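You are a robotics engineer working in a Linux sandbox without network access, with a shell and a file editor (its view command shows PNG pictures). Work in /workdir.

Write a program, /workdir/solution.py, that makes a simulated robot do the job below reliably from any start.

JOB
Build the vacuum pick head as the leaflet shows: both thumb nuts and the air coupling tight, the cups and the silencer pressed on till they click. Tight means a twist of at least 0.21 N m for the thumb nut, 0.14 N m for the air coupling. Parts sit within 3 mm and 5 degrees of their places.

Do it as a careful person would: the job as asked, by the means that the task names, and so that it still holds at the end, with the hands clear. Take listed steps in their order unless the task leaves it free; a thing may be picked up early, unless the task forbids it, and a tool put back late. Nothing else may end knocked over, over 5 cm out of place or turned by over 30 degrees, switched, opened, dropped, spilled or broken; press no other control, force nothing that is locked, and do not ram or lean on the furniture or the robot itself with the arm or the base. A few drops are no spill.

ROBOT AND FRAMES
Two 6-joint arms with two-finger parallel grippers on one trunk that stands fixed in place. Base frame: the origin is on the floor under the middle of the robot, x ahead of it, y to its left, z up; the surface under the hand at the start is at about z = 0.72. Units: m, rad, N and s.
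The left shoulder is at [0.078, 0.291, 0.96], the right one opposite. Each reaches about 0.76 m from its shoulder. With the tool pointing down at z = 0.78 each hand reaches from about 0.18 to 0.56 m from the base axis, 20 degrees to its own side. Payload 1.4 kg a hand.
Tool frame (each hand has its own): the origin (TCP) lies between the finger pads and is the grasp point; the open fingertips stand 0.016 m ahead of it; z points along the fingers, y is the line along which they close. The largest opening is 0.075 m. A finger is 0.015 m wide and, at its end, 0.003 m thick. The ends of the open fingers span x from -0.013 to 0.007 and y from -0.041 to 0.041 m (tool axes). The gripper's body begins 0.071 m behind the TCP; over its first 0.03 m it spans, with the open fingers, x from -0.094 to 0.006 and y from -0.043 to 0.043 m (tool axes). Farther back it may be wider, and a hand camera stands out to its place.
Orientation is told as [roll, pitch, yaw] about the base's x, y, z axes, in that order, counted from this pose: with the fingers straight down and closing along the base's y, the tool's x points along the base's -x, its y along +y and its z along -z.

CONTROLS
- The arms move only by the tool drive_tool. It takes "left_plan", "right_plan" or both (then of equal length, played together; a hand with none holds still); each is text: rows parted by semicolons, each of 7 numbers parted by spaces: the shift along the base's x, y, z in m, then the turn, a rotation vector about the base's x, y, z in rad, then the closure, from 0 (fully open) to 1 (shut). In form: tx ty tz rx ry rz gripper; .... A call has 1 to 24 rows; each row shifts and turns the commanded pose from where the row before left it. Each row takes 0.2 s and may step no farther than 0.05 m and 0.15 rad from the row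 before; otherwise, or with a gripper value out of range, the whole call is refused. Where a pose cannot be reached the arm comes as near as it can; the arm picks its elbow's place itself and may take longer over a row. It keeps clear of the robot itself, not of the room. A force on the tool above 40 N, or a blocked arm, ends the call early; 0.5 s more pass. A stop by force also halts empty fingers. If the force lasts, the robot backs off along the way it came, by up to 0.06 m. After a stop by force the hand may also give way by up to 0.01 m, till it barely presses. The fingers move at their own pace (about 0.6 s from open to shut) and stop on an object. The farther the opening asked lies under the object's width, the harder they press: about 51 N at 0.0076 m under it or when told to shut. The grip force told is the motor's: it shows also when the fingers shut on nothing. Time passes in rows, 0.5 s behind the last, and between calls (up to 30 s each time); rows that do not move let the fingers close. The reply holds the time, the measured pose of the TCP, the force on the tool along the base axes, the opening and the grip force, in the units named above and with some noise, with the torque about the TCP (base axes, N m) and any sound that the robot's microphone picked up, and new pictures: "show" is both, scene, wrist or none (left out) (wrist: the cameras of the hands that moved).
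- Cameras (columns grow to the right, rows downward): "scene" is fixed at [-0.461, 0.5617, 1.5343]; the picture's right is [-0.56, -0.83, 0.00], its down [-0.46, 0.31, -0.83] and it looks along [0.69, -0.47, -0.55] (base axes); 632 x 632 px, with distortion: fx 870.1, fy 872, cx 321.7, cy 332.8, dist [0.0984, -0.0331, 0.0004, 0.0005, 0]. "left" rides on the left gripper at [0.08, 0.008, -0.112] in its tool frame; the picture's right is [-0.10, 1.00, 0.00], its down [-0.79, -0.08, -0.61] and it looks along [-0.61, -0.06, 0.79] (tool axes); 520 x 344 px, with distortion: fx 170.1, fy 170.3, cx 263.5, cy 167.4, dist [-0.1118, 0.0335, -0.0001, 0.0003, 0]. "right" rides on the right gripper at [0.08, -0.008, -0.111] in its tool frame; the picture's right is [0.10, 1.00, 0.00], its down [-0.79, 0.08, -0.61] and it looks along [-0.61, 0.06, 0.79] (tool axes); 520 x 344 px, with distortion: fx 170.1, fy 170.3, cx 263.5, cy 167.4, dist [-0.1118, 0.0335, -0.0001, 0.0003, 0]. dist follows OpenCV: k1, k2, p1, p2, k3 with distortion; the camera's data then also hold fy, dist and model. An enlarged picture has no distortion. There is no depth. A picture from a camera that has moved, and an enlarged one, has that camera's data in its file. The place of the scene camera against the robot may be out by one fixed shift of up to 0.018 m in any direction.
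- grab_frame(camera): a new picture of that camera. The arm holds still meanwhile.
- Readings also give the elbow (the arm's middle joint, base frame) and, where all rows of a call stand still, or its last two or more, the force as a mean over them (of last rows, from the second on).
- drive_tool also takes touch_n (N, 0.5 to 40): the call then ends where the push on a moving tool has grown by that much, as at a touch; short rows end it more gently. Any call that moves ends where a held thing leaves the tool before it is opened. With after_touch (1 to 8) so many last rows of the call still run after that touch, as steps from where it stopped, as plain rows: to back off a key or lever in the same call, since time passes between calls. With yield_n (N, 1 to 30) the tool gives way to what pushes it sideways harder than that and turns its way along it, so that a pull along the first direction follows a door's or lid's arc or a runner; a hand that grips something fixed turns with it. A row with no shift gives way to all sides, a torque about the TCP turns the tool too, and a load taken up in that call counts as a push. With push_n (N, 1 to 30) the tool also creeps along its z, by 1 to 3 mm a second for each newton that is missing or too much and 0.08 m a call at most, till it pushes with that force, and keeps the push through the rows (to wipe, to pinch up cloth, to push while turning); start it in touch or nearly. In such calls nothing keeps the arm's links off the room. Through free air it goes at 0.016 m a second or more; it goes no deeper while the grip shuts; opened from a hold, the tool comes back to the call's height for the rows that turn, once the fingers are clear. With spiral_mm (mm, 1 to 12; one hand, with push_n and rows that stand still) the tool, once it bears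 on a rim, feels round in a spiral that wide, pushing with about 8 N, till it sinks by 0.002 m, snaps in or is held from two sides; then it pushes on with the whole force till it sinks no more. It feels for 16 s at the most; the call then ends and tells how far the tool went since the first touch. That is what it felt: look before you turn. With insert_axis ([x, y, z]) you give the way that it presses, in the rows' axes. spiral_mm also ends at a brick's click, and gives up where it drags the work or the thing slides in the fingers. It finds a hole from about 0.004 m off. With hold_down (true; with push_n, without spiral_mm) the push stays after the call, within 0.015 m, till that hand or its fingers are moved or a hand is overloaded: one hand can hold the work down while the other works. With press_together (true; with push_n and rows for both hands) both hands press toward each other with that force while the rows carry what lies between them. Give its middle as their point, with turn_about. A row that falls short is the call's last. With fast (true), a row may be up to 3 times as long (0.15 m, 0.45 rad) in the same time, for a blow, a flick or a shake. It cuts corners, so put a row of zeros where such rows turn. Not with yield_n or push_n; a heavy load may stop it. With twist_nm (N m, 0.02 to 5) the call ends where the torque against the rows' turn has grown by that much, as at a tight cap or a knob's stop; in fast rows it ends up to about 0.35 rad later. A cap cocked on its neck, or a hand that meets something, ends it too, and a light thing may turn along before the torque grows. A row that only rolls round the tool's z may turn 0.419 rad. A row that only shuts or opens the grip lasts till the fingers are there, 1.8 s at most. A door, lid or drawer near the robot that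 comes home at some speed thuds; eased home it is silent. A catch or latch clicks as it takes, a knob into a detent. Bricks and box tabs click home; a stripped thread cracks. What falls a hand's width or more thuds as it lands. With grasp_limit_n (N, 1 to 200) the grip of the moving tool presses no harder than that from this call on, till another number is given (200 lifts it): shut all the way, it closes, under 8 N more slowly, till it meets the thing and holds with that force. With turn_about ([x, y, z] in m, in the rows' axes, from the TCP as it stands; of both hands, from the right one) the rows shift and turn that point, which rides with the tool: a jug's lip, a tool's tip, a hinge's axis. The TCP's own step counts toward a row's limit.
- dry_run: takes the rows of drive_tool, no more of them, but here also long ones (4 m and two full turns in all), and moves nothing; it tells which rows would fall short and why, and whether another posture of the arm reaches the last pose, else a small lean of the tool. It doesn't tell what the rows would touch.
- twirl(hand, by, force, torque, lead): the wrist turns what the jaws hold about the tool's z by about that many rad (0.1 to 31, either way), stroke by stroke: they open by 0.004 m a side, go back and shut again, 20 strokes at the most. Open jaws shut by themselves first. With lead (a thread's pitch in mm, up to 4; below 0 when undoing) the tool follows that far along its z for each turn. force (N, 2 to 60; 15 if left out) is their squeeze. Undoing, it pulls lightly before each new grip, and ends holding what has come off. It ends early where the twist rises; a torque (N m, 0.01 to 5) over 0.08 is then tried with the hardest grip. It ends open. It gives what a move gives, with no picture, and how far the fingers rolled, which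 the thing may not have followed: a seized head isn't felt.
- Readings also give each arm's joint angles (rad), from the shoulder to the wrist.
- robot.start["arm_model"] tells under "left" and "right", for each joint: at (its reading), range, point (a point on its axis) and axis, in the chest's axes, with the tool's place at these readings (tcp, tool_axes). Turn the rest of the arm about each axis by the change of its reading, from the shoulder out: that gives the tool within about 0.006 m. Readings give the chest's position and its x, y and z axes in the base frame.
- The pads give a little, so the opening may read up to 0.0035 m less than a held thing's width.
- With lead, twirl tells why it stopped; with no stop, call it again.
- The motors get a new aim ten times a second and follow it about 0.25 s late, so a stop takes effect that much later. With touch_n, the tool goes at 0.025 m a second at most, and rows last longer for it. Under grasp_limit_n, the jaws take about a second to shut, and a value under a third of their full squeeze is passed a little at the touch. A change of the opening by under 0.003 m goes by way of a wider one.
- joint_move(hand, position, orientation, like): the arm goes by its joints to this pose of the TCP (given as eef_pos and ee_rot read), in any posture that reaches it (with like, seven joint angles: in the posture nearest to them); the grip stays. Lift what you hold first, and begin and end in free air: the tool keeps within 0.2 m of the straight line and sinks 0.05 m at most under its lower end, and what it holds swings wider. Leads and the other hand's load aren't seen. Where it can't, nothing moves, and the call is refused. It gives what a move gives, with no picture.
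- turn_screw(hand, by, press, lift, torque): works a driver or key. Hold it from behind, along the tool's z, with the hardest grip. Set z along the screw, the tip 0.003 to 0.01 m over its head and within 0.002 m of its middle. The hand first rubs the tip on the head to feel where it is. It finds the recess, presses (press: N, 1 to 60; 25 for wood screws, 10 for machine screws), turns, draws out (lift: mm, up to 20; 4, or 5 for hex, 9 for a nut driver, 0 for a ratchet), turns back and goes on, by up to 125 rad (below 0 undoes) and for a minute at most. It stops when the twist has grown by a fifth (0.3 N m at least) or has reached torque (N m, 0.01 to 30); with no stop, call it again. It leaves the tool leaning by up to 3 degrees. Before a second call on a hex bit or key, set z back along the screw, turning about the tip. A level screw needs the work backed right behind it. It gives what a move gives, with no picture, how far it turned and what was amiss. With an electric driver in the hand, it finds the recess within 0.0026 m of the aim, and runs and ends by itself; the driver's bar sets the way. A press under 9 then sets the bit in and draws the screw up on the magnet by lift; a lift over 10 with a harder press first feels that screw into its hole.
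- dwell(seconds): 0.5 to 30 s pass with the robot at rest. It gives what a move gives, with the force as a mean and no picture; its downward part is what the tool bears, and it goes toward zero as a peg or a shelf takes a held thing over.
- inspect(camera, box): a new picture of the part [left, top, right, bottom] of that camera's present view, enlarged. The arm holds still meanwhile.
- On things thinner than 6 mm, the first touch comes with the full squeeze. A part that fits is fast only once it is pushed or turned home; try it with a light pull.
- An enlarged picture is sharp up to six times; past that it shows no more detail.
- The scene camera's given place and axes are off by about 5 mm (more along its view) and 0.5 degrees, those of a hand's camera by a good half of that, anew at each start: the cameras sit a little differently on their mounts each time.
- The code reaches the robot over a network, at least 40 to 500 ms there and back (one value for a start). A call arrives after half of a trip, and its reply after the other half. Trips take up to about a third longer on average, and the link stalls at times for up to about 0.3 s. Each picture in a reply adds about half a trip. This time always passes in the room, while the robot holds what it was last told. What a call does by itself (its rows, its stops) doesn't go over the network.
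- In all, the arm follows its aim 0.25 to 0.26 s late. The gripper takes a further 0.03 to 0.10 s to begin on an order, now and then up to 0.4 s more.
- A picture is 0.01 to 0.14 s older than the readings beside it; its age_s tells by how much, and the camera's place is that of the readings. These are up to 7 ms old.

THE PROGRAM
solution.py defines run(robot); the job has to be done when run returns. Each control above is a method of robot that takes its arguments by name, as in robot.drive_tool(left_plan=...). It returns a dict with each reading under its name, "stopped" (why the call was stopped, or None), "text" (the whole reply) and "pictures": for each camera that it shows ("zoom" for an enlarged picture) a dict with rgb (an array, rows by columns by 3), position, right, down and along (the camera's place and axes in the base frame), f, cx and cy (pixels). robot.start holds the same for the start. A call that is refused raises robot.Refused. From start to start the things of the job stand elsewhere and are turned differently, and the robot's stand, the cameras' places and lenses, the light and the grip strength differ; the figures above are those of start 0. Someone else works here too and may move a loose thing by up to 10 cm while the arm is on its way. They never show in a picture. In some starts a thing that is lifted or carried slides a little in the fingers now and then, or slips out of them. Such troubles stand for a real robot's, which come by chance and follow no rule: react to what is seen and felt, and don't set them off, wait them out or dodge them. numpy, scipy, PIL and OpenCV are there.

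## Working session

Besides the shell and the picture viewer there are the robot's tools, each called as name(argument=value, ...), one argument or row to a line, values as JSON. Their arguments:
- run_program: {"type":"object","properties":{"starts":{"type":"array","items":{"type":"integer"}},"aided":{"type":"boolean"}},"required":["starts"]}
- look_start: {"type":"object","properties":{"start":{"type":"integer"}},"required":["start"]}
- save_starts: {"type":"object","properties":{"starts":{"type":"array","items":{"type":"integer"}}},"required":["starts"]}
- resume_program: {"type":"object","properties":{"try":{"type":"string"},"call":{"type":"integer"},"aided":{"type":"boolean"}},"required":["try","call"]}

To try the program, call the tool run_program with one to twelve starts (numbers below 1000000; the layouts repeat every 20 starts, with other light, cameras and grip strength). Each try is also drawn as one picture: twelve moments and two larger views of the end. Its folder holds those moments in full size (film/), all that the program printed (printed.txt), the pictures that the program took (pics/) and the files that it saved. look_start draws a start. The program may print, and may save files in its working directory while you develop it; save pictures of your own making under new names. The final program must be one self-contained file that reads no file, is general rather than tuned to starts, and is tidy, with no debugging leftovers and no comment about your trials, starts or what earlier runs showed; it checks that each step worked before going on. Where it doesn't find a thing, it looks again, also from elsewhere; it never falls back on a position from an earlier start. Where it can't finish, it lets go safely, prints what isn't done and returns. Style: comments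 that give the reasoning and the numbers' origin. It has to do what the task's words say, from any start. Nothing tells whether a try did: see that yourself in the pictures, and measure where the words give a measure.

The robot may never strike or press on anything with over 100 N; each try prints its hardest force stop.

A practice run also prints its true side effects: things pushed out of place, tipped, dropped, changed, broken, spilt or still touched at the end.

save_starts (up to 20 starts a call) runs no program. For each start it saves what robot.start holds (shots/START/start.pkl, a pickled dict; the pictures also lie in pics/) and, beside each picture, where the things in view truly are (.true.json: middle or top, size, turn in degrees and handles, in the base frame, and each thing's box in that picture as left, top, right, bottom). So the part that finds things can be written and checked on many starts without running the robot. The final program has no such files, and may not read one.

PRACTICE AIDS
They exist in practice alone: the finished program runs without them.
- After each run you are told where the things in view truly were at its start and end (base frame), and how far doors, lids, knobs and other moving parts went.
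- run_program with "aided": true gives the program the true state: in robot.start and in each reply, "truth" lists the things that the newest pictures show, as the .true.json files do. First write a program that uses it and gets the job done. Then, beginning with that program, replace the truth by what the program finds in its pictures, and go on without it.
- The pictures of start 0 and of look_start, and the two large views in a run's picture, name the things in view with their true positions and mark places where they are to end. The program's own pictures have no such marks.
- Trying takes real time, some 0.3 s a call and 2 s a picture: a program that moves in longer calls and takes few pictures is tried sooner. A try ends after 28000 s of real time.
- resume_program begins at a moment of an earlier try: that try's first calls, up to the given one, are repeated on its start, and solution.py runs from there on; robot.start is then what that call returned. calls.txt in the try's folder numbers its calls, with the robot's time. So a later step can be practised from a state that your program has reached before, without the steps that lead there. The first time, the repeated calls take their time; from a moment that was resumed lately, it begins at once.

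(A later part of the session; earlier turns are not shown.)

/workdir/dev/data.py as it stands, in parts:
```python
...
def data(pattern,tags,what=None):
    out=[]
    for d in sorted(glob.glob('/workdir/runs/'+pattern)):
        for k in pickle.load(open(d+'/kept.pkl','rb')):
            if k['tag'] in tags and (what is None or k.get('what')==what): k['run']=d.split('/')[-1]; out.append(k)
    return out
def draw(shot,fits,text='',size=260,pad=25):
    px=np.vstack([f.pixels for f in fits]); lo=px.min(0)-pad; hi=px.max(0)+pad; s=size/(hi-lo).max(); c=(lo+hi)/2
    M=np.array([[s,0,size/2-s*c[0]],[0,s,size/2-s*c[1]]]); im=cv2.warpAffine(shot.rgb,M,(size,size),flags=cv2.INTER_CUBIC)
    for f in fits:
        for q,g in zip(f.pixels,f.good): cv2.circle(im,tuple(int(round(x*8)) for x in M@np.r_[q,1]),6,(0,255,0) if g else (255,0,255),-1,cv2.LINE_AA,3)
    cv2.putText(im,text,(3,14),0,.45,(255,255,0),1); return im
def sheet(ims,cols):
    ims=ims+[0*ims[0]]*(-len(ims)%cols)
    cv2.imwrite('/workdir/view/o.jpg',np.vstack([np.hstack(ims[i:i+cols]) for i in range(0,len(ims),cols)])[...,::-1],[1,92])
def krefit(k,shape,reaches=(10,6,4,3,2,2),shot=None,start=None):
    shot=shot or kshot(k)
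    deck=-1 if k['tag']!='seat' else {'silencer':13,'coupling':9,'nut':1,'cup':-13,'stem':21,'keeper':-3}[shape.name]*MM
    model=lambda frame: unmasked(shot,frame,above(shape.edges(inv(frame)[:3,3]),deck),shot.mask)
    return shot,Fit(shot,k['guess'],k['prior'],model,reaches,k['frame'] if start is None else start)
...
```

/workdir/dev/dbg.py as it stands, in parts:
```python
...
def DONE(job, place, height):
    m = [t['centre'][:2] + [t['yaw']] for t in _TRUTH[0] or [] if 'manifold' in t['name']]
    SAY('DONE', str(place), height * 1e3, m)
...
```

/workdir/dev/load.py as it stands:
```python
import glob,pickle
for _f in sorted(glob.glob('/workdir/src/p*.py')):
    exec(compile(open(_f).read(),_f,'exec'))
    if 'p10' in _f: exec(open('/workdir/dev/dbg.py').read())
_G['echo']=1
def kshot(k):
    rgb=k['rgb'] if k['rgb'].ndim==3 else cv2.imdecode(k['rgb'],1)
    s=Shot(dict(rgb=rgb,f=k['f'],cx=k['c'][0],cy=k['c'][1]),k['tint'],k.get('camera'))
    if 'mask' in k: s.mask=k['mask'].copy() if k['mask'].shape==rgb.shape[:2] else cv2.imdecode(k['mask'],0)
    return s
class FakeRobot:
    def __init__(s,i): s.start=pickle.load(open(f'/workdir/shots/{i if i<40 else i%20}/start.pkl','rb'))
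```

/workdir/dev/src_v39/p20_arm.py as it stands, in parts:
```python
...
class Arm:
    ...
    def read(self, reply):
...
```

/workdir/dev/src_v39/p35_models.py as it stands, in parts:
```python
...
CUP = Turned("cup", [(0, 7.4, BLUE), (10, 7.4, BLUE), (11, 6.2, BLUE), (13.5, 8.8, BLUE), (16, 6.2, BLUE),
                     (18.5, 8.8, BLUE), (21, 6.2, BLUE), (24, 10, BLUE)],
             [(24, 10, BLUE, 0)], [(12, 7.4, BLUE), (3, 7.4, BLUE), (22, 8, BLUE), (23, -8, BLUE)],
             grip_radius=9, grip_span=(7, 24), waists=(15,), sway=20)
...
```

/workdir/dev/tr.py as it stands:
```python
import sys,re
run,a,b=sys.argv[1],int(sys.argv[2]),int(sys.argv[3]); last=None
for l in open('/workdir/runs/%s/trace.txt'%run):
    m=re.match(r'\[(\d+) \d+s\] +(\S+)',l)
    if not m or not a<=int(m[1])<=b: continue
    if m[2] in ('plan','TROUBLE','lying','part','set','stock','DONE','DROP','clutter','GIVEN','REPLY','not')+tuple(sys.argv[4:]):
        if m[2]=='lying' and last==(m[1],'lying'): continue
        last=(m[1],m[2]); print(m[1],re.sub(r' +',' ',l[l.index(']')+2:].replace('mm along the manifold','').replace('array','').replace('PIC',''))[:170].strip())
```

run_program(
  starts=[40,41,42,43,46,47,49,50,51,52,54,58],
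  aided=true,
)

```text
start 40: the program ran to its end; ended at 1419 s after 797 calls; force stops 0; side effects: none; picture: runs/042_start40/film.png
truly, at the start (base frame, m): vacuum manifold middle [0.42, -0.013, 0.749], turned -92.0 degrees; brass stem middle [0.325, 0.308, 0.759], turned -103.0 degrees; brass stem middle [0.314, 0.259, 0.759], turned -103.0 degrees; brass stem middle [0.392, 0.293, 0.759], turned 161.0 degrees; brass stem middle [0.362, 0.248, 0.759], turned -103.0 degrees; brass stem middle [0.433, 0.273, 0.759], turned 150.0 degrees; brass stem middle [0.411, 0.236, 0.759], turned -103.0 degrees; keeper plate middle [0.294, -0.051, 0.74], turned -95.0 degrees; suction cup middle [0.377, -0.239, 0.744], turned -90.0 degrees; suction cup middle [0.377, -0.289, 0.744], turned -90.0 degrees; suction cup middle [0.427, -0.239, 0.744], turned -90.0 degrees; suction cup middle [0.427, -0.289, 0.744], turned -90.0 degrees; suction cup middle [0.477, -0.239, 0.744], turned -90.0 degrees; suction cup middle [0.47, -0.28, 0.744], turned -123.0 degrees; thumb nut middle [0.527, -0.239, 0.739], turned -90.0 degrees; thumb nut middle [0.527, -0.289, 0.739], turned -90.0 degrees
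truly, at the end (base frame, m): vacuum manifold middle [0.42, -0.012, 0.749], turned -92.0 degrees; brass stem middle [0.444, -0.061, 0.761], turned -149.0 degrees; brass stem middle [0.445, -0.029, 0.761], turned -36.0 degrees; brass stem middle [0.446, 0.003, 0.761], turned 126.0 degrees; brass stem middle [0.443, -0.093, 0.761], turned -140.0 degrees; brass stem middle [0.448, 0.067, 0.761], turned 123.0 degrees; brass stem middle [0.447, 0.035, 0.761], turned -128.0 degrees; keeper plate middle [0.446, -0.014, 0.762], turned -92.0 degrees; suction cup middle [0.447, 0.035, 0.792], turned -163.0 degrees; suction cup middle [0.448, 0.067, 0.792], turned -48.0 degrees; suction cup middle [0.445, -0.029, 0.792], turned -15.0 degrees; suction cup middle [0.446, 0.003, 0.792], turned -144.0 degrees; suction cup middle [0.444, -0.061, 0.792], turned -6.0 degrees; suction cup middle [0.443, -0.093, 0.792], turned -27.0 degrees; thumb nut middle [0.442, -0.139, 0.773], turned -39.0 degrees; thumb nut middle [0.449, 0.113, 0.773], turned -79.0 degrees
The pick head is built.

start 41: the program ran to its end; ended at 1479 s after 878 calls; force stops 0; side effects: none; picture: runs/042_start41/film.png
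truly, at the start (base frame, m): vacuum manifold middle [0.562, -0.06, 0.749], turned -79.0 degrees; brass stem middle [0.381, 0.243, 0.759], turned -106.0 degrees; brass stem middle [0.368, 0.194, 0.759], turned -106.0 degrees; brass stem middle [0.43, 0.229, 0.759], turned -106.0 degrees; brass stem middle [0.428, 0.192, 0.759], turned -140.0 degrees; brass stem middle [0.478, 0.215, 0.759], turned -106.0 degrees; brass stem middle [0.464, 0.167, 0.759], turned -106.0 degrees; keeper plate middle [0.411, -0.079, 0.74], turned -105.0 degrees; suction cup middle [0.437, -0.312, 0.744], turned -77.0 degrees; suction cup middle [0.448, -0.361, 0.744], turned -77.0 degrees; suction cup middle [0.485, -0.301, 0.744], turned -77.0 degrees; suction cup middle [0.496, -0.35, 0.744], turned -77.0 degrees; suction cup middle [0.534, -0.29, 0.744], turned -77.0 degrees; suction cup middle [0.545, -0.338, 0.744], turned -77.0 degrees; thumb nut middle [0.583, -0.279, 0.739], turned -77.0 degrees; thumb nut middle [0.594, -0.327, 0.739], turned -77.0 degrees
truly, at the end (base frame, m): vacuum manifold middle [0.528, -0.063, 0.749], turned -70.0 degrees; brass stem middle [0.557, -0.069, 0.761], turned -136.0 degrees; brass stem middle [0.58, -0.129, 0.761], turned -146.0 degrees; brass stem middle [0.546, -0.038, 0.761], turned -131.0 degrees; brass stem middle [0.568, -0.098, 0.761], turned -172.0 degrees; brass stem middle [0.524, 0.022, 0.761], turned -127.0 degrees; brass stem middle [0.535, -0.008, 0.761], turned -121.0 degrees; keeper plate middle [0.552, -0.054, 0.762], turned -70.0 degrees; suction cup middle [0.524, 0.022, 0.792], turned -40.0 degrees; suction cup middle [0.535, -0.008, 0.792], turned -46.0 degrees; suction cup middle [0.546, -0.038, 0.792], turned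 -48.0 degrees; suction cup middle [0.557, -0.069, 0.792], turned -45.0 degrees; suction cup middle [0.58, -0.129, 0.792], turned -59.0 degrees; suction cup middle [0.568, -0.098, 0.792], turned -51.0 degrees; thumb nut middle [0.508, 0.065, 0.773], turned -89.0 degrees; thumb nut middle [0.596, -0.172, 0.773], turned -101.0 degrees
The pick head is built.

start 42: the program ran to its end; ended at 1800 s after 858 calls; force stops 0; side effects: none; picture: runs/042_start42/film.png
truly, at the start (base frame, m): vacuum manifold middle [0.422, 0.02, 0.749], turned -107.0 degrees; brass stem middle [0.317, 0.26, 0.759], turned -89.0 degrees; brass stem middle [0.318, 0.21, 0.759], turned -89.0 degrees; brass stem middle [0.367, 0.261, 0.759], turned -89.0 degrees; brass stem middle [0.385, 0.218, 0.759], turned -169.0 degrees; brass stem middle [0.417, 0.262, 0.759], turned -89.0 degrees; brass stem middle [0.418, 0.212, 0.759], turned -89.0 degrees; keeper plate middle [0.243, 0.059, 0.74], turned -89.0 degrees; suction cup middle [0.254, -0.202, 0.744], turned -121.0 degrees; suction cup middle [0.229, -0.245, 0.744], turned -121.0 degrees; suction cup middle [0.297, -0.228, 0.744], turned -121.0 degrees; suction cup middle [0.271, -0.271, 0.744], turned -121.0 degrees; suction cup middle [0.34, -0.254, 0.744], turned -121.0 degrees; suction cup middle [0.3, -0.302, 0.744], turned -153.0 degrees; thumb nut middle [0.383, -0.279, 0.739], turned -121.0 degrees; thumb nut middle [0.357, -0.322, 0.739], turned -121.0 degrees
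truly, at the end (base frame, m): vacuum manifold middle [0.422, 0.02, 0.749], turned -108.0 degrees; brass stem middle [0.422, -0.063, 0.761], turned 136.0 degrees; brass stem middle [0.432, -0.033, 0.761], turned -113.0 degrees; brass stem middle [0.442, -0.003, 0.761], turned -120.0 degrees; brass stem middle [0.451, 0.027, 0.761], turned -152.0 degrees; brass stem middle [0.461, 0.058, 0.761], turned -108.0 degrees; brass stem middle [0.471, 0.089, 0.761], turned -103.0 degrees; keeper plate middle [0.447, 0.013, 0.762], turned -108.0 degrees; suction cup middle [0.461, 0.058, 0.792], turned -144.0 degrees; suction cup middle [0.422, -0.063, 0.792], turned -123.0 degrees; suction cup middle [0.442, -0.003, 0.792], turned 161.0 degrees; suction cup middle [0.432, -0.033, 0.792], turned -111.0 degrees; suction cup middle [0.471, 0.089, 0.792], turned -86.0 degrees; suction cup middle [0.451, 0.027, 0.792], turned 149.0 degrees; thumb nut middle [0.408, -0.108, 0.773], turned -132.0 degrees; thumb nut middle [0.485, 0.132, 0.773], turned -106.0 degrees
The pick head is built.

start 43: the program ran to its end; ended at 1429 s after 860 calls; force stops 0; side effects: none; picture: runs/042_start43/film.png
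truly, at the start (base frame, m): vacuum manifold middle [0.453, 0.027, 0.749], turned -101.0 degrees; brass stem middle [0.301, 0.317, 0.759], turned -96.0 degrees; brass stem middle [0.296, 0.267, 0.759], turned -96.0 degrees; brass stem middle [0.351, 0.311, 0.759], turned -96.0 degrees; brass stem middle [0.345, 0.262, 0.759], turned -96.0 degrees; brass stem middle [0.4, 0.306, 0.759], turned -96.0 degrees; brass stem middle [0.401, 0.273, 0.759], turned 173.0 degrees; keeper plate middle [0.331, 0.065, 0.74], turned -93.0 degrees; suction cup middle [0.403, -0.219, 0.744], turned -85.0 degrees; suction cup middle [0.407, -0.268, 0.744], turned -85.0 degrees; suction cup middle [0.453, -0.214, 0.744], turned -85.0 degrees; suction cup middle [0.457, -0.264, 0.744], turned -85.0 degrees; suction cup middle [0.502, -0.209, 0.744], turned -85.0 degrees; suction cup middle [0.507, -0.259, 0.744], turned -85.0 degrees; thumb nut middle [0.552, -0.205, 0.739], turned -85.0 degrees; thumb nut middle [0.557, -0.254, 0.739], turned -85.0 degrees
truly, at the end (base frame, m): vacuum manifold middle [0.452, 0.027, 0.749], turned -101.0 degrees; brass stem middle [0.48, 0.037, 0.761], turned -83.0 degrees; brass stem middle [0.468, -0.026, 0.761], turned -27.0 degrees; brass stem middle [0.474, 0.006, 0.761], turned -136.0 degrees; brass stem middle [0.462, -0.057, 0.761], turned -131.0 degrees; brass stem middle [0.493, 0.1, 0.761], turned -124.0 degrees; brass stem middle [0.486, 0.069, 0.761], turned 149.0 degrees; keeper plate middle [0.478, 0.022, 0.762], turned -101.0 degrees; suction cup middle [0.486, 0.069, 0.792], turned -47.0 degrees; suction cup middle [0.493, 0.1, 0.792], turned -46.0 degrees; suction cup middle [0.474, 0.006, 0.792], turned -160.0 degrees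; suction cup middle [0.48, 0.037, 0.792], turned -40.0 degrees; suction cup middle [0.462, -0.057, 0.792], turned -14.0 degrees; suction cup middle [0.468, -0.026, 0.792], turned -25.0 degrees; thumb nut middle [0.453, -0.102, 0.773], turned -105.0 degrees; thumb nut middle [0.501, 0.145, 0.773], turned -78.0 degrees
The pick head is built.

start 46: the program ran to its end; ended at 1686 s after 998 calls; force stops 0; side effects: none; picture: runs/042_start46/film.png
truly, at the start (base frame, m): vacuum manifold middle [0.516, -0.057, 0.749], turned 85.0 degrees; brass stem middle [0.366, 0.24, 0.759], turned -108.0 degrees; brass stem middle [0.351, 0.192, 0.759], turned -108.0 degrees; brass stem middle [0.414, 0.224, 0.759], turned -108.0 degrees; brass stem middle [0.449, 0.189, 0.74], turned -75.0 degrees; brass stem middle [0.461, 0.209, 0.759], turned -108.0 degrees; brass stem middle [0.446, 0.161, 0.759], turned -108.0 degrees; keeper plate middle [0.416, -0.042, 0.74], turned -89.0 degrees; suction cup middle [0.43, -0.273, 0.744], turned -92.0 degrees; suction cup middle [0.429, -0.323, 0.744], turned -92.0 degrees; suction cup middle [0.48, -0.274, 0.744], turned -92.0 degrees; suction cup middle [0.479, -0.324, 0.744], turned -92.0 degrees; suction cup middle [0.53, -0.276, 0.744], turned -92.0 degrees; suction cup middle [0.529, -0.326, 0.744], turned -92.0 degrees; thumb nut middle [0.58, -0.277, 0.739], turned -92.0 degrees; thumb nut middle [0.579, -0.327, 0.739], turned -92.0 degrees
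truly, at the end (base frame, m): vacuum manifold middle [0.516, -0.055, 0.749], turned 85.0 degrees; brass stem middle [0.484, -0.133, 0.761], turned -144.0 degrees; brass stem middle [0.486, -0.101, 0.761], turned -121.0 degrees; brass stem middle [0.489, -0.07, 0.761], turned -138.0 degrees; brass stem middle [0.497, 0.027, 0.761], turned 113.0 degrees; brass stem middle [0.491, -0.037, 0.761], turned -134.0 degrees; brass stem middle [0.494, -0.005, 0.761], turned -124.0 degrees; keeper plate middle [0.49, -0.054, 0.762], turned -95.0 degrees; suction cup middle [0.494, -0.005, 0.792], turned -31.0 degrees; suction cup middle [0.497, 0.026, 0.792], turned -50.0 degrees; suction cup middle [0.489, -0.07, 0.792], turned -16.0 degrees; suction cup middle [0.491, -0.037, 0.792], turned -145.0 degrees; suction cup middle [0.484, -0.133, 0.792], turned -12.0 degrees; suction cup middle [0.486, -0.101, 0.792], turned -2.0 degrees; thumb nut middle [0.48, -0.179, 0.773], turned -113.0 degrees; thumb nut middle [0.5, 0.072, 0.773], turned -81.0 degrees
Not yet: the manifold is not where it was.
The pick head is built.

start 47: the program ran to its end; ended at 1782 s after 909 calls; force stops 0; side effects: none; picture: runs/042_start47/film.png
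truly, at the start (base frame, m): vacuum manifold middle [0.529, 0.012, 0.749], turned 83.0 degrees; brass stem middle [0.381, 0.261, 0.759], turned -88.0 degrees; brass stem middle [0.383, 0.211, 0.759], turned -88.0 degrees; brass stem middle [0.431, 0.263, 0.759], turned -88.0 degrees; brass stem middle [0.433, 0.213, 0.759], turned -88.0 degrees; brass stem middle [0.481, 0.265, 0.759], turned -88.0 degrees; brass stem middle [0.483, 0.215, 0.759], turned -88.0 degrees; keeper plate middle [0.419, 0.02, 0.74], turned -93.0 degrees; suction cup middle [0.486, -0.227, 0.744], turned -104.0 degrees; suction cup middle [0.474, -0.276, 0.744], turned -104.0 degrees; suction cup middle [0.534, -0.239, 0.744], turned -104.0 degrees; suction cup middle [0.522, -0.288, 0.744], turned -104.0 degrees; suction cup middle [0.583, -0.252, 0.744], turned -104.0 degrees; suction cup middle [0.57, -0.3, 0.744], turned -104.0 degrees; thumb nut middle [0.631, -0.264, 0.739], turned -104.0 degrees; thumb nut middle [0.619, -0.312, 0.739], turned -104.0 degrees
truly, at the end (base frame, m): vacuum manifold middle [0.511, 0.012, 0.749], turned 86.0 degrees; brass stem middle [0.479, -0.066, 0.761], turned -122.0 degrees; brass stem middle [0.481, -0.034, 0.761], turned -112.0 degrees; brass stem middle [0.484, -0.002, 0.761], turned -118.0 degrees; brass stem middle [0.486, 0.03, 0.761], turned -8.0 degrees; brass stem middle [0.488, 0.062, 0.761], turned -112.0 degrees; brass stem middle [0.491, 0.094, 0.761], turned -103.0 degrees; keeper plate middle [0.485, 0.015, 0.762], turned -94.0 degrees; suction cup middle [0.488, 0.062, 0.792], turned -63.0 degrees; suction cup middle [0.491, 0.094, 0.792], turned -65.0 degrees; suction cup middle [0.484, -0.002, 0.792], turned -45.0 degrees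; suction cup middle [0.486, 0.03, 0.792], turned -47.0 degrees; suction cup middle [0.479, -0.066, 0.792], turned -39.0 degrees; suction cup middle [0.481, -0.034, 0.792], turned -31.0 degrees; thumb nut middle [0.476, -0.112, 0.773], turned -117.0 degrees; thumb nut middle [0.494, 0.14, 0.773], turned -92.0 degrees
The pick head is built.

start 49: the program ran to its end; ended at 1673 s after 930 calls; force stops 0; side effects: none; picture: runs/042_start49/film.png
truly, at the start (base frame, m): vacuum manifold middle [0.526, -0.011, 0.749], turned -71.0 degrees; brass stem middle [0.533, 0.27, 0.759], turned -88.0 degrees; brass stem middle [0.535, 0.221, 0.759], turned -88.0 degrees; brass stem middle [0.583, 0.273, 0.759], turned -88.0 degrees; brass stem middle [0.585, 0.223, 0.759], turned -88.0 degrees; brass stem middle [0.633, 0.275, 0.759], turned -88.0 degrees; brass stem middle [0.635, 0.225, 0.759], turned -88.0 degrees; keeper plate middle [0.376, 0.063, 0.74], turned -78.0 degrees; suction cup middle [0.373, -0.295, 0.744], turned -83.0 degrees; suction cup middle [0.379, -0.345, 0.744], turned -83.0 degrees; suction cup middle [0.423, -0.289, 0.744], turned -83.0 degrees; suction cup middle [0.429, -0.339, 0.744], turned -83.0 degrees; suction cup middle [0.473, -0.283, 0.744], turned -83.0 degrees; suction cup middle [0.479, -0.333, 0.744], turned -83.0 degrees; thumb nut middle [0.522, -0.277, 0.739], turned -83.0 degrees; thumb nut middle [0.528, -0.327, 0.739], turned -83.0 degrees
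truly, at the end (base frame, m): vacuum manifold middle [0.505, -0.01, 0.749], turned -72.0 degrees; brass stem middle [0.554, -0.078, 0.761], turned -122.0 degrees; brass stem middle [0.544, -0.047, 0.761], turned -115.0 degrees; brass stem middle [0.535, -0.017, 0.761], turned -120.0 degrees; brass stem middle [0.525, 0.014, 0.761], turned -102.0 degrees; brass stem middle [0.516, 0.044, 0.761], turned -116.0 degrees; brass stem middle [0.506, 0.075, 0.761], turned -109.0 degrees; keeper plate middle [0.53, -0.002, 0.762], turned -73.0 degrees; suction cup middle [0.506, 0.075, 0.792], turned -42.0 degrees; suction cup middle [0.516, 0.044, 0.792], turned -47.0 degrees; suction cup middle [0.525, 0.014, 0.792], turned -60.0 degrees; suction cup middle [0.535, -0.017, 0.792], turned -56.0 degrees; suction cup middle [0.544, -0.047, 0.792], turned -68.0 degrees; suction cup middle [0.554, -0.078, 0.792], turned -54.0 degrees; thumb nut middle [0.492, 0.118, 0.773], turned -74.0 degrees; thumb nut middle [0.568, -0.122, 0.773], turned -91.0 degrees
The pick head is built.

start 50: the program ran to its end; ended at 1645 s after 922 calls; force stops 0; side effects: none; picture: runs/042_start50/film.png
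truly, at the start (base frame, m): vacuum manifold middle [0.54, 0.064, 0.749], turned -97.0 degrees; brass stem middle [0.374, 0.297, 0.759], turned -101.0 degrees; brass stem middle [0.393, 0.267, 0.759], turned -67.0 degrees; brass stem middle [0.409, 0.311, 0.759], turned -79.0 degrees; brass stem middle [0.439, 0.286, 0.759], turned -67.0 degrees; brass stem middle [0.465, 0.352, 0.759], turned -67.0 degrees; brass stem middle [0.485, 0.306, 0.759], turned -67.0 degrees; keeper plate middle [0.363, -0.024, 0.74], turned -85.0 degrees; suction cup middle [0.49, -0.184, 0.744], turned -103.0 degrees; suction cup middle [0.479, -0.233, 0.744], turned -103.0 degrees; suction cup middle [0.539, -0.195, 0.744], turned -103.0 degrees; suction cup middle [0.528, -0.244, 0.744], turned -103.0 degrees; suction cup middle [0.588, -0.207, 0.744], turned -103.0 degrees; suction cup middle [0.576, -0.255, 0.744], turned -103.0 degrees; thumb nut middle [0.636, -0.218, 0.739], turned -103.0 degrees; thumb nut middle [0.625, -0.267, 0.739], turned -103.0 degrees
truly, at the end (base frame, m): vacuum manifold middle [0.518, 0.064, 0.749], turned -98.0 degrees; brass stem middle [0.533, -0.018, 0.761], turned -135.0 degrees; brass stem middle [0.537, 0.013, 0.761], turned -93.0 degrees; brass stem middle [0.541, 0.045, 0.761], turned -109.0 degrees; brass stem middle [0.546, 0.077, 0.761], turned -91.0 degrees; brass stem middle [0.55, 0.108, 0.761], turned -96.0 degrees; keeper plate middle [0.543, 0.061, 0.762], turned -98.0 degrees; suction cup middle [0.554, 0.14, 0.792], turned -72.0 degrees; suction cup middle [0.55, 0.108, 0.792], turned -72.0 degrees; suction cup middle [0.541, 0.045, 0.792], turned -79.0 degrees; suction cup middle [0.546, 0.077, 0.792], turned -71.0 degrees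; suction cup middle [0.533, -0.018, 0.792], turned -62.0 degrees; suction cup middle [0.537, 0.013, 0.792], turned -54.0 degrees; thumb nut middle [0.526, -0.064, 0.773], turned -123.0 degrees; thumb nut middle [0.561, 0.185, 0.773], turned -74.0 degrees; air coupling middle [0.496, 0.099, 0.766], turned -171.0 degrees
The pick head is built.

start 51: the program ran to its end; ended at 1667 s after 1051 calls; force stops 0; side effects: none; picture: runs/042_start51/film.png
truly, at the start (base frame, m): vacuum manifold middle [0.583, 0.031, 0.749], turned 111.0 degrees; brass stem middle [0.454, 0.363, 0.759], turned -120.0 degrees; brass stem middle [0.428, 0.32, 0.759], turned -120.0 degrees; brass stem middle [0.497, 0.338, 0.759], turned -120.0 degrees; brass stem middle [0.472, 0.295, 0.759], turned -120.0 degrees; brass stem middle [0.54, 0.313, 0.759], turned -120.0 degrees; brass stem middle [0.495, 0.265, 0.759], turned -106.0 degrees; keeper plate middle [0.425, 0.023, 0.74], turned -89.0 degrees; suction cup middle [0.519, -0.27, 0.744], turned -73.0 degrees; suction cup middle [0.533, -0.318, 0.744], turned -73.0 degrees; suction cup middle [0.567, -0.256, 0.744], turned -73.0 degrees; suction cup middle [0.581, -0.304, 0.744], turned -73.0 degrees; suction cup middle [0.615, -0.241, 0.744], turned -73.0 degrees; suction cup middle [0.629, -0.289, 0.744], turned -73.0 degrees; thumb nut middle [0.663, -0.227, 0.739], turned -73.0 degrees; thumb nut middle [0.677, -0.275, 0.739], turned -73.0 degrees
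truly, at the end (base frame, m): vacuum manifold middle [0.549, 0.018, 0.749], turned 93.0 degrees; brass stem middle [0.525, -0.031, 0.761], turned -166.0 degrees; brass stem middle [0.527, -0.063, 0.761], turned -162.0 degrees; brass stem middle [0.521, 0.064, 0.761], turned -155.0 degrees; brass stem middle [0.523, 0.001, 0.761], turned -153.0 degrees; brass stem middle [0.519, 0.097, 0.761], turned -147.0 degrees; brass stem middle [0.522, 0.033, 0.761], turned -134.0 degrees; keeper plate middle [0.523, 0.017, 0.762], turned -87.0 degrees; suction cup middle [0.519, 0.097, 0.792], turned -35.0 degrees; suction cup middle [0.521, 0.064, 0.792], turned -22.0 degrees; suction cup middle [0.522, 0.033, 0.792], turned -21.0 degrees; suction cup middle [0.523, 0.001, 0.792], turned -9.0 degrees; suction cup middle [0.525, -0.031, 0.792], turned -18.0 degrees; suction cup middle [0.527, -0.063, 0.792], turned -7.0 degrees; thumb nut middle [0.517, 0.143, 0.773], turned -70.0 degrees; thumb nut middle [0.529, -0.109, 0.773], turned -90.0 degrees
The pick head is built.

start 52: the program ran to its end; ended at 1702 s after 1032 calls; force stops 0; side effects: none; picture: runs/042_start52/film.png
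truly, at the start (base frame, m): vacuum manifold middle [0.58, 0.037, 0.749], turned -101.0 degrees; brass stem middle [0.399, 0.354, 0.759], turned -100.0 degrees; brass stem middle [0.378, 0.319, 0.759], turned -40.0 degrees; brass stem middle [0.448, 0.345, 0.759], turned -100.0 degrees; brass stem middle [0.439, 0.295, 0.759], turned -100.0 degrees; brass stem middle [0.497, 0.336, 0.759], turned -100.0 degrees; brass stem middle [0.488, 0.286, 0.759], turned -100.0 degrees; keeper plate middle [0.42, -0.003, 0.74], turned -82.0 degrees; suction cup middle [0.401, -0.214, 0.744], turned -68.0 degrees; suction cup middle [0.373, -0.243, 0.744], turned -120.0 degrees; suction cup middle [0.441, -0.224, 0.744], turned -120.0 degrees; suction cup middle [0.416, -0.268, 0.744], turned -120.0 degrees; suction cup middle [0.484, -0.249, 0.744], turned -120.0 degrees; suction cup middle [0.459, -0.293, 0.744], turned -120.0 degrees; thumb nut middle [0.528, -0.274, 0.739], turned -120.0 degrees; thumb nut middle [0.503, -0.318, 0.739], turned -120.0 degrees
truly, at the end (base frame, m): vacuum manifold middle [0.546, 0.038, 0.749], turned -102.0 degrees; brass stem middle [0.56, -0.014, 0.761], turned -142.0 degrees; brass stem middle [0.553, -0.046, 0.761], turned -78.0 degrees; brass stem middle [0.574, 0.048, 0.761], turned -132.0 degrees; brass stem middle [0.567, 0.017, 0.761], turned -129.0 degrees; brass stem middle [0.588, 0.11, 0.761], turned -125.0 degrees; brass stem middle [0.581, 0.079, 0.761], turned -123.0 degrees; keeper plate middle [0.571, 0.031, 0.762], turned -103.0 degrees; suction cup middle [0.588, 0.11, 0.792], turned -34.0 degrees; suction cup middle [0.581, 0.079, 0.792], turned -73.0 degrees; suction cup middle [0.567, 0.017, 0.792], turned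 -100.0 degrees; suction cup middle [0.574, 0.048, 0.792], turned -91.0 degrees; suction cup middle [0.553, -0.046, 0.792], turned -79.0 degrees; suction cup middle [0.56, -0.014, 0.792], turned -91.0 degrees; thumb nut middle [0.544, -0.09, 0.773], turned -133.0 degrees; thumb nut middle [0.598, 0.156, 0.773], turned -75.0 degrees
The pick head is built.

start 54: the program ran to its end; ended at 1827 s after 1094 calls; force stops 0; side effects: none; picture: runs/042_start54/film.png
truly, at the start (base frame, m): vacuum manifold middle [0.503, -0.056, 0.749], turned 98.0 degrees; brass stem middle [0.476, 0.29, 0.759], turned -118.0 degrees; brass stem middle [0.521, 0.191, 0.759], turned -18.0 degrees; brass stem middle [0.53, 0.252, 0.759], turned 11.0 degrees; brass stem middle [0.497, 0.222, 0.759], turned -118.0 degrees; brass stem middle [0.557, 0.217, 0.759], turned 93.0 degrees; brass stem middle [0.549, 0.176, 0.759], turned 62.0 degrees; keeper plate middle [0.372, 0.016, 0.74], turned -94.0 degrees; suction cup middle [0.447, -0.256, 0.744], turned -102.0 degrees; suction cup middle [0.437, -0.305, 0.744], turned -102.0 degrees; suction cup middle [0.496, -0.267, 0.744], turned -102.0 degrees; suction cup middle [0.486, -0.316, 0.744], turned -102.0 degrees; suction cup middle [0.545, -0.277, 0.744], turned -102.0 degrees; suction cup middle [0.534, -0.326, 0.744], turned -102.0 degrees; thumb nut middle [0.594, -0.287, 0.739], turned -102.0 degrees; thumb nut middle [0.583, -0.336, 0.739], turned -102.0 degrees
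truly, at the end (base frame, m): vacuum manifold middle [0.502, -0.055, 0.749], turned 97.0 degrees; brass stem middle [0.486, -0.137, 0.761], turned -165.0 degrees; brass stem middle [0.475, -0.042, 0.761], turned -36.0 degrees; brass stem middle [0.479, -0.075, 0.761], turned -28.0 degrees; brass stem middle [0.483, -0.106, 0.761], turned -153.0 degrees; brass stem middle [0.47, -0.011, 0.761], turned 64.0 degrees; brass stem middle [0.466, 0.021, 0.761], turned 29.0 degrees; keeper plate middle [0.477, -0.058, 0.762], turned -83.0 degrees; suction cup middle [0.47, -0.011, 0.792], turned -152.0 degrees; suction cup middle [0.466, 0.021, 0.792], turned -152.0 degrees; suction cup middle [0.475, -0.042, 0.792], turned -23.0 degrees; suction cup middle [0.486, -0.137, 0.792], turned -52.0 degrees; suction cup middle [0.483, -0.106, 0.792], turned -169.0 degrees; suction cup middle [0.479, -0.075, 0.792], turned -140.0 degrees; thumb nut middle [0.493, -0.183, 0.773], turned -123.0 degrees; thumb nut middle [0.461, 0.067, 0.773], turned -89.0 degrees
Not yet: the keeper has slipped out of the right hand.
Not yet: the cup is not seen properly in the right hand.
Not yet: the right hand cannot reach [ 0.46 -0.04  0.82].
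Not yet: the cup at +16 mm along the manifold is not seen there.
The pick head is built.

start 58: the program ran to its end; ended at 1610 s after 902 calls; force stops 0; side effects: none; picture: runs/042_start58/film.png
truly, at the start (base frame, m): vacuum manifold middle [0.471, 0.092, 0.749], turned -107.0 degrees; brass stem middle [0.311, 0.349, 0.759], turned -86.0 degrees; brass stem middle [0.314, 0.299, 0.759], turned -86.0 degrees; brass stem middle [0.361, 0.353, 0.759], turned -86.0 degrees; brass stem middle [0.364, 0.303, 0.759], turned -86.0 degrees; brass stem middle [0.411, 0.356, 0.759], turned -86.0 degrees; brass stem middle [0.414, 0.306, 0.759], turned -86.0 degrees; keeper plate middle [0.31, 0.1, 0.74], turned -85.0 degrees; suction cup middle [0.313, -0.188, 0.744], turned -88.0 degrees; suction cup middle [0.314, -0.238, 0.744], turned -88.0 degrees; suction cup middle [0.371, -0.179, 0.744], turned 91.0 degrees; suction cup middle [0.364, -0.236, 0.744], turned -88.0 degrees; suction cup middle [0.413, -0.185, 0.744], turned -88.0 degrees; suction cup middle [0.414, -0.235, 0.744], turned -88.0 degrees; thumb nut middle [0.462, -0.183, 0.739], turned -88.0 degrees; thumb nut middle [0.464, -0.233, 0.739], turned -88.0 degrees
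truly, at the end (base frame, m): vacuum manifold middle [0.472, 0.093, 0.749], turned -106.0 degrees; brass stem middle [0.483, 0.039, 0.761], turned -61.0 degrees; brass stem middle [0.474, 0.008, 0.761], turned -122.0 degrees; brass stem middle [0.501, 0.101, 0.761], turned -122.0 degrees; brass stem middle [0.492, 0.07, 0.761], turned -115.0 degrees; brass stem middle [0.518, 0.162, 0.761], turned -83.0 degrees; brass stem middle [0.51, 0.132, 0.761], turned -68.0 degrees; keeper plate middle [0.496, 0.086, 0.762], turned -106.0 degrees; suction cup middle [0.518, 0.162, 0.792], turned -41.0 degrees; suction cup middle [0.492, 0.07, 0.792], turned -90.0 degrees; suction cup middle [0.501, 0.101, 0.792], turned 115.0 degrees; suction cup middle [0.51, 0.132, 0.792], turned -55.0 degrees; suction cup middle [0.474, 0.008, 0.792], turned -158.0 degrees; suction cup middle [0.483, 0.039, 0.792], turned -59.0 degrees; thumb nut middle [0.532, 0.207, 0.773], turned -73.0 degrees; thumb nut middle [0.462, -0.035, 0.773], turned -101.0 degrees
Not yet: the nut has slipped out of the right hand.
The pick head is built.
```

```bash
cd /workdir; cat > dev/tight.py <<'EOF'
import sys,glob,re
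for d in sorted(glob.glob('/workdir/runs/%s_start*'%sys.argv[1])):
    L=open(d+'/trace.txt').read().split('\n'); tw=[]; out=[]; man=[]
    for l in L:
        m=re.match(r'\[\d+ \d+s\] tighten (-?[\d.]+)',l)
        if m: tw.append(m.group(1)[1:] if m.group(1)[0]=='0' else m.group(1))
        m=re.match(r'.*DONE the (\w+) at .* manifold (-?[\d.]+) (.*)',l)
        if m and m.group(1) in('nut','coupling'): out.append('%s h%s n%d [%s]'%(m.group(1)[0],m.group(2),len(tw),' '.join(tw[-5:]))); tw=[]
    print(d[-2:],' | '.join(out))
EOF
python3 dev/tight.py 042; for s in 46 54 58; do echo == $s; grep -n -B7 -A3 TROUBLE runs/042_start$s/trace.txt | cut -c1-190 | cut -d'[' -f2-; done
```

```text
40 n h0.09 n15 [.33 .34 .38 .39 .55] | n h0.18 n27 [.32 .34 .37 .36 .40] | c h0.02 n14 [.24 .23 .27 .28 .40]
41 n h0.48 n12 [.32 .32 .37 .33 .42] | n h0.25 n33 [.37 .29 .35 .34 .43] | c h-0.12 n15 [.22 .36 .27 .26 .41]
42 n h-0.14 n24 [.31 .31 .36 .41 .40] | n h0.34 n27 [.32 .38 .33 .38 .43] | c h-0.08 n15 [.20 .29 .24 .36 .55]
43 n h-0.30 n13 [.27 .34 .33 .36 .45] | n h0.22 n22 [.35 .36 .36 .39 .38] | c h1.32 n60 [.25 .23 .34 .30 .32]
46 n h0.31 n11 [.29 .33 .39 .36 .37] | n h0.78 n26 [.33 .32 .37 .36 .40] | c h0.08 n17 [.25 .22 .29 .38 .48]
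47 n h0.38 n10 [.30 .30 .38 .38 .38] | n h0.37 n28 [.36 .31 .30 .35 .48] | c h-0.22 n9 [.21 .22 .24 .34 .33]
49 n h0.48 n10 [.31 .31 .45 .34 .33] | n h0.14 n70 [.30 .24 .30 .34 .48] | c h-0.24 n15 [.24 .26 .25 .35 .48]
50 n h0.30 n13 [.33 .31 .40 .36 .43] | n h0.50 n38 [.37 .19 .41 .41 .48] | c h-0.05 n12 [.17 .21 .22 .19 .40]
51 n h0.35 n10 [.33 .36 .36 .39 .38] | n h0.08 n29 [.35 .35 .39 .37 .38] | c h-0.08 n40 [.24 .22 .29 .36 .54]
52 n h0.11 n13 [.33 .27 .37 .37 .42] | n h0.20 n28 [.25 .27 .27 .20 .48] | c h0.16 n86 [.29 .27 .25 .28 .51]
54 n h0.13 n49 [.31 .32 .36 .42 .38] | n h0.62 n19 [.24 .31 .37 .33 .42] | c h-0.44 n15 [.25 .21 .26 .31 .37]
58 n h-0.29 n11 [.24 .33 .35 .37 .40] | n h0.58 n26 [.23 .32 .37 .38 .41] | c h0.02 n14 [.17 .20 .25 .33 .37]
== 46
837 1386s] not in (2.0 0.0 0.0|0.0) (2.9 -1.0 5.1|-0.0) (3.4 -0.4 0.9|-0.0) (2.7 -0.5 0.6|0.0) (1.7 -0.1 -0.3|-0.0) (2.0 0.1 0.0|0.0)
844 1395s] not in (0.2 -2.3 0.0|0.0) (0.9 -1.9 3.5|-0.0) (1.8 -2.5 0.7|-0.1) (0.9 -4.4 0.3|0.1) (1.0 -3.9 0.1|0.1) (0.8 -3.5 0.7|0.1)
852 1404s] not in (-2.0 1.3 0.0|0.0) (-1.1 0.5 4.4|0.2) (-5.0 3.8 0.8|-0.2) (-4.7 3.6 0.8|-0.2) (-4.4 3.0 -0.0|-0.0) (-1.5 0.8 -0.3|-0.0)
860 1414s] in 10 (0.0 -2.3 0.0|0.0) (1.1 -2.4 6.3|0.0) (0.5 -1.9 2.0|-0.0) (-1.1 -2.3 -3.0|0.2)
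863 1418s] strokes right 8.00 [ 70. -70.]
867 1429s] man 66/0.11 0.00 [-0.246 -0.652 -0.535  0.003  0.02   0.078] PIC
867 1429s] man 296/0.51 0.01 [  7.4 -13.    3.3  -0.1  -0.2   0. ] PIC
867 1429s] TROUBLE the manifold is not where it was
874 1437s] man 1048/0.96 0.03 [-0.3 -0.3  0.9 -0.1 -0.1  0.1] 
877 1441s] man 687/0.87 0.00 [ 0.5  1.2 -1.   0.3  0.  -0.1] 
877 1441s] seat 95/0.97 coupling [-0.   0.   5.1  0.3  0.  -0. ] 
== 54
270 357s] seat 75/0.89 stem [-0.1  0.1 -1.2  0.3 -0.1  0. ] 
270 357s] DONE the stem at +80 mm along the manifold -1.16 [[0.503, -0.056, 98.0]]
270 357s] plan the keeper at +0 mm along the manifold right 1.44 [0.36  0.016 0.74 ] [0. 0. 1.] 88.00 lean 0.00 14.00 4.00 roll 0.00
274 369s] part 278/0.99 keeper [ 0.8  2.3  1.   0.5 -0.1 -1.5] 
278 372s] grip [-1.2 -0.7 -0.5]
283 377s] load 194/0.99 keeper [-0.794 -0.241  0.038 -0.266  0.237 -0.201] 
284 379s] REPLY right stopped in row 8 (right hand): the held thing left the tool; the commanded pose is now the measured one stopped in row 8 (right hand): the held thing left the tool;
284 379s] TROUBLE the keeper has slipped out of the right hand
290 385s] man 792/1.00 0.03 [-0.7  1.2  0.6 -0.   0.1  0.2] 
293 390s] man 856/0.97 0.00 [-0.2  1.4 -0.4  0.2  0.   0. ] 
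293 390s] seat 0/0.00 keeper [0. 0. 0. 0. 0. 0.] PIC
--
670 1169s] seat 141/0.96 cup [-0.066  0.011 -0.307  0.361 -0.24  -0.   ] 
670 1169s] DONE the cup at +48 mm along the manifold -0.31 [[0.503, -0.056, 97.0]]
670 1169s] plan the cup at +16 mm along the manifold right 1.20 [ 0.478 -0.316  0.747] [0. 0. 1.] -2.18 lean 0.00 14.00 15.00 roll 0.00
673 1175s] part 140/0.92 cup [-3.7  2.3  0.1 -0.2  0.4  0. ] 
673 1175s]    upended 0.25
677 1179s] grip [-0.3 -0.8 -1.4]
682 1183s] load 42/0.43 cup [ 0.3 -0.9  0.  -1.3 -0.5  0. ] PIC
682 1183s] TROUBLE the cup is not seen properly in the right hand
688 1190s] man 858/0.97 0.03 [ 0.04  -0.177 -0.118  0.143  0.061 -0.194] 
691 1195s] load 41/0.50 cup [  2.8  -0.4   1.4   0.  -11.7  -0. ] PIC
692 1195s] man 287/0.90 0.00 [ 1.5 -0.7 -0.1  0.  -0.1  0.2] 
692 1195s] TROUBLE the right hand cannot reach [ 0.46 -0.04  0.82]
698 1202s] man 858/0.96 0.03 [ 1.2 -1.5  0.6  0.1 -0.   0. ] 
701 1208s] load 62/0.76 cup [  1.2  -0.4   5.7   0.2 -11.7  -0. ] 
702 1208s] man 367/0.93 0.00 [-0.133 -0.159 -0.395 -0.045  0.073  0.138] 
--
739 1249s] in 4 (0.5 -1.5 0.0|0.0) (-0.0 -0.0 4.8|-0.0) (-6.2 -1.1 -6.8|0.3)
741 1251s] pressed 4 [-9.9  1.3 -1.4  0.3  1.9  0.6] 
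742 1252s] pressed 8 [-9.9  2.6 -5.4  0.3  1.6  1.1] 
743 1254s] pressed 14 [-11.2   4.7 -10.5   0.3   1.6   1.9] 
744 1256s] pressed 22 [-11.    4.7 -13.2  -0.1   1.8   2.3] 
749 1261s] man 311/0.95 0.00 [ 1.3 -1.   0.5  0.2  0.2  0.2] 
749 1261s] seat 49/0.43 cup [  0.1  -0.2 -13.5   0.2  -1.4  -0. ] PIC
749 1261s] TROUBLE the cup at +16 mm along the manifold is not seen there
756 1269s] man 816/0.87 0.03 [ 1.  -2.3  0.3 -0.   0.1 -0.3] 
759 1274s] man 600/0.87 0.00 [0.3 1.  0.2 0.2 0.  0. ] 
759 1274s] seat 29/0.17 cup [ 0.086 -0.008  0.154 -0.265  0.26   0.   ] PIC
== 58
397 668s] man 228/0.90 0.00 [-1.6  0.2 -0.6  0.2  0.3  0.3] 
397 668s] seat 97/0.93 nut [-0.226  0.045 -0.292  0.193 -0.574  0.   ] 
397 668s] DONE the nut at -126 mm along the manifold -0.29 [[0.472, 0.093, -106.0]]
397 668s] plan the nut at +126 mm along the manifold right 1.21 [ 0.46  -0.234  0.741] [0. 0. 1.] 9.41 lean 0.00 14.00 9.50 roll 0.00
401 677s] part 91/0.88 nut [-0.3  1.8  1.3 -0.1 -0.2 -0. ] 
401 677s]    upended 0.51
405 681s] grip [0.9 0.6 0.4]
407 684s] TROUBLE the nut has slipped out of the right hand
408 685s] REPLY right stopped in row 1 (right hand): the held thing left the tool; the commanded pose is now the measured one stopped in row 1 (right hand): the held thing left the tool
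414 692s] man 685/0.94 0.03 [-1.1  0.4  0.1 -0.3  0.2  0.4] 
417 697s] man 303/0.94 0.00 [-1.2 -0.9  0.3 -0.2 -0.1 -0.1] 
```

```bash
cd /workdir; python3 dev/tr.py 042_start46 765 900 man load seat rim 2>/dev/null | cut -c1-200 | head -40; ls runs/042_start46/*.jpg | tail -5;  ls runs/042_start54/*.jpg | tail -22
```

```text
765 part 108/0.79 coupling [-0.4 -1.5 2.9 -0.3 -0. -0. ]
773 load 106/0.92 coupling [0.1 0.1 0.6 0.6 1.1 0. ]
776 load 98/0.85 coupling [-0.142 0.058 -0.01 0.108 0.125 -0. ]
777 man 561/0.92 0.00 [ 0.3 -1. -0.7 0. 0.1 0.3]
785 rim [ 0.1 13.4 -2.6 0.3 0.4 0.1]
792 not in (0.0 0.0 0.0|0.0) (-0.6 0.6 1.9|-0.1) (1.1 -0.6 0.5|0.0) (1.3 -1.2 0.8|-0.0) (-0.0 -0.6 0.1|-0.0) (0.6 -0.6 0.6|-0.0)
797 not in (-0.2 0.8 0.0|0.0) (-0.6 1.1 2.9|0.2) (0.2 0.2 2.0|0.1) (0.4 0.0 0.9|0.2) (-0.3 0.2 0.0|-0.2) (-0.1 0.2 0.6|-0.3)
802 not in (-1.5 -0.3 0.0|0.0) (-0.5 -0.2 1.9|0.1) (-0.0 -0.7 0.9|0.1) (-0.1 -0.9 0.6|0.0) (0.0 -0.9 1.1|0.0) (-1.0 -1.2 0.6|-0.0)
810 not in (-0.8 1.3 0.0|0.0) (-1.1 0.6 1.4|-0.0) (-0.1 -0.3 0.7|0.0) (-0.4 0.0 0.4|-0.1) (-0.6 0.3 0.6|-0.2) (-0.7 0.3 0.3|-0.3)
815 not in (0.8 1.5 0.0|0.0) (1.4 1.6 3.5|-0.2) (2.7 1.8 0.0|-0.1) (2.2 1.5 0.6|-0.1) (2.0 1.7 0.1|0.1) (1.8 1.3 0.4|0.2)
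821 not in (-0.2 1.8 0.0|0.0) (0.1 1.2 1.3|-0.0) (0.3 0.9 1.2|0.0) (-0.2 1.1 0.7|-0.0) (-0.6 1.9 -0.3|-0.1) (-0.6 1.6 0.8|-0.1)
829 not in (-2.0 0.0 0.0|0.0) (-2.3 0.2 3.7|0.2) (-1.0 -1.2 1.3|0.2) (-1.4 -0.6 0.6|-0.0) (-1.7 -0.1 -0.1|0.0) (-1.6 -0.4 0.3|-0.1)
837 not in (2.0 0.0 0.0|0.0) (2.9 -1.0 5.1|-0.0) (3.4 -0.4 0.9|-0.0) (2.7 -0.5 0.6|0.0) (1.7 -0.1 -0.3|-0.0) (2.0 0.1 0.0|0.0)
844 not in (0.2 -2.3 0.0|0.0) (0.9 -1.9 3.5|-0.0) (1.8 -2.5 0.7|-0.1) (0.9 -4.4 0.3|0.1) (1.0 -3.9 0.1|0.1) (0.8 -3.5 0.7|0.1)
852 not in (-2.0 1.3 0.0|0.0) (-1.1 0.5 4.4|0.2) (-5.0 3.8 0.8|-0.2) (-4.7 3.6 0.8|-0.2) (-4.4 3.0 -0.0|-0.0) (-1.5 0.8 -0.3|-0.0)
867 man 66/0.11 0.00 [-0.246 -0.652 -0.535 0.003 0.02 0.078]
867 man 296/0.51 0.01 [ 7.4 -13. 3.3 -0.1 -0.2 0. ]
867 TROUBLE the manifold is not where it was
874 man 1048/0.96 0.03 [-0.3 -0.3 0.9 -0.1 -0.1 0.1]
877 man 687/0.87 0.00 [ 0.5 1.2 -1. 0.3 0. -0.1]
877 seat 95/0.97 coupling [-0. 0. 5.1 0.3 0. -0. ]
880 man 570/0.93 0.00 [ 2. -3.1 -0.5 0. 0.1 -0. ]
880 seat 87/0.97 coupling [-0.1 -0. 5.1 0.4 0.1 -0. ]
runs/042_start46/v0259_part.jpg
runs/042_start46/v0270_load.jpg
runs/042_start46/v0380_man.jpg
runs/042_start46/v0634_load.jpg
runs/042_start46/v0867_man.jpg
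runs/042_start54/v0096_lying.jpg
runs/042_start54/v0137_load.jpg
runs/042_start54/v0140_load.jpg
runs/042_start54/v0200_load.jpg
runs/042_start54/v0293_seat.jpg
runs/042_start54/v0386_man.jpg
runs/042_start54/v0682_load.jpg
runs/042_start54/v0691_load.jpg
runs/042_start54/v0749_seat.jpg
runs/042_start54/v0759_seat.jpg
runs/042_start54/v0806_lying.jpg
runs/042_start54/v0891_part.jpg
runs/042_start54/v0900_load.jpg
runs/042_start54/v0913_part.jpg
runs/042_start54/v0921_load.jpg
runs/042_start54/v1063_part.jpg
runs/042_start54/v1090_seat.jpg
```

```bash
cd /workdir; cat > dev/n20.py <<'EOF'
exec(open('/workdir/dev/data.py').read())
ims=[]
for x in [x for x in data('042_start54',('load','seat','lying'),'cup') if 660<x['n']<760]:
    s,f=krefit(x,CUP,(2,)); ims.append(draw(s,[f],'%s %d %.2f'%(x['tag'],x['n'],x['share']),300,60))
sheet(ims[:9],3)
EOF
python3 dev/n20.py; grep -E "^\[(70[0-9]|7[1-4][0-9]) " runs/042_start54/trace.txt | cut -c1-200
```

```text
[701 1208s] load 62/0.76 cup [  1.2  -0.4   5.7   0.2 -11.7  -0. ] 
[702 1208s] man 367/0.93 0.00 [-0.133 -0.159 -0.395 -0.045  0.073  0.138] 
[710 1218s] not in (0.0 0.0 0.0|0.0) (1.2 0.6 6.5|-0.3) (1.9 2.1 5.7|-0.2) (0.9 0.1 5.5|-0.2) (1.5 0.4 5.6|-0.2) (-0.0 0.1 5.1|-0.0)
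[718 1226s] not in (-0.7 -0.3 0.0|0.0) (0.2 0.9 6.4|-0.1) (1.0 1.4 5.7|-0.1) (0.3 1.5 5.5|-0.2) (-0.9 0.6 4.3|-0.1) (-0.7 0.8 4.7|-0.1)
[726 1235s] not in (-0.2 -1.0 0.0|0.0) (-0.0 1.3 5.4|-0.0) (-0.6 1.4 4.4|-0.1) (-0.3 0.6 4.2|-0.0) (0.2 0.2 3.8|0.1) (0.0 -0.2 4.4|-0.0)
[734 1243s] not in (-0.5 -1.3 0.0|0.0) (-1.4 0.3 5.9|0.1) (-0.1 0.7 4.1|0.2) (-0.7 0.5 3.7|-0.1) (-0.5 -0.3 3.9|-0.1) (-0.8 -0.5 3.4|-0.1)
[739 1249s] in 4 (0.5 -1.5 0.0|0.0) (-0.0 -0.0 4.8|-0.0) (-6.2 -1.1 -6.8|0.3)
[741 1251s] pressed 4 [-9.9  1.3 -1.4  0.3  1.9  0.6] 
[742 1252s] pressed 8 [-9.9  2.6 -5.4  0.3  1.6  1.1] 
[743 1254s] pressed 14 [-11.2   4.7 -10.5   0.3   1.6   1.9] 
[744 1256s] pressed 22 [-11.    4.7 -13.2  -0.1   1.8   2.3] 
[749 1261s] man 311/0.95 0.00 [ 1.3 -1.   0.5  0.2  0.2  0.2] 
[749 1261s] seat 49/0.43 cup [  0.1  -0.2 -13.5   0.2  -1.4  -0. ] PIC
[749 1261s] TROUBLE the cup at +16 mm along the manifold is not seen there
```

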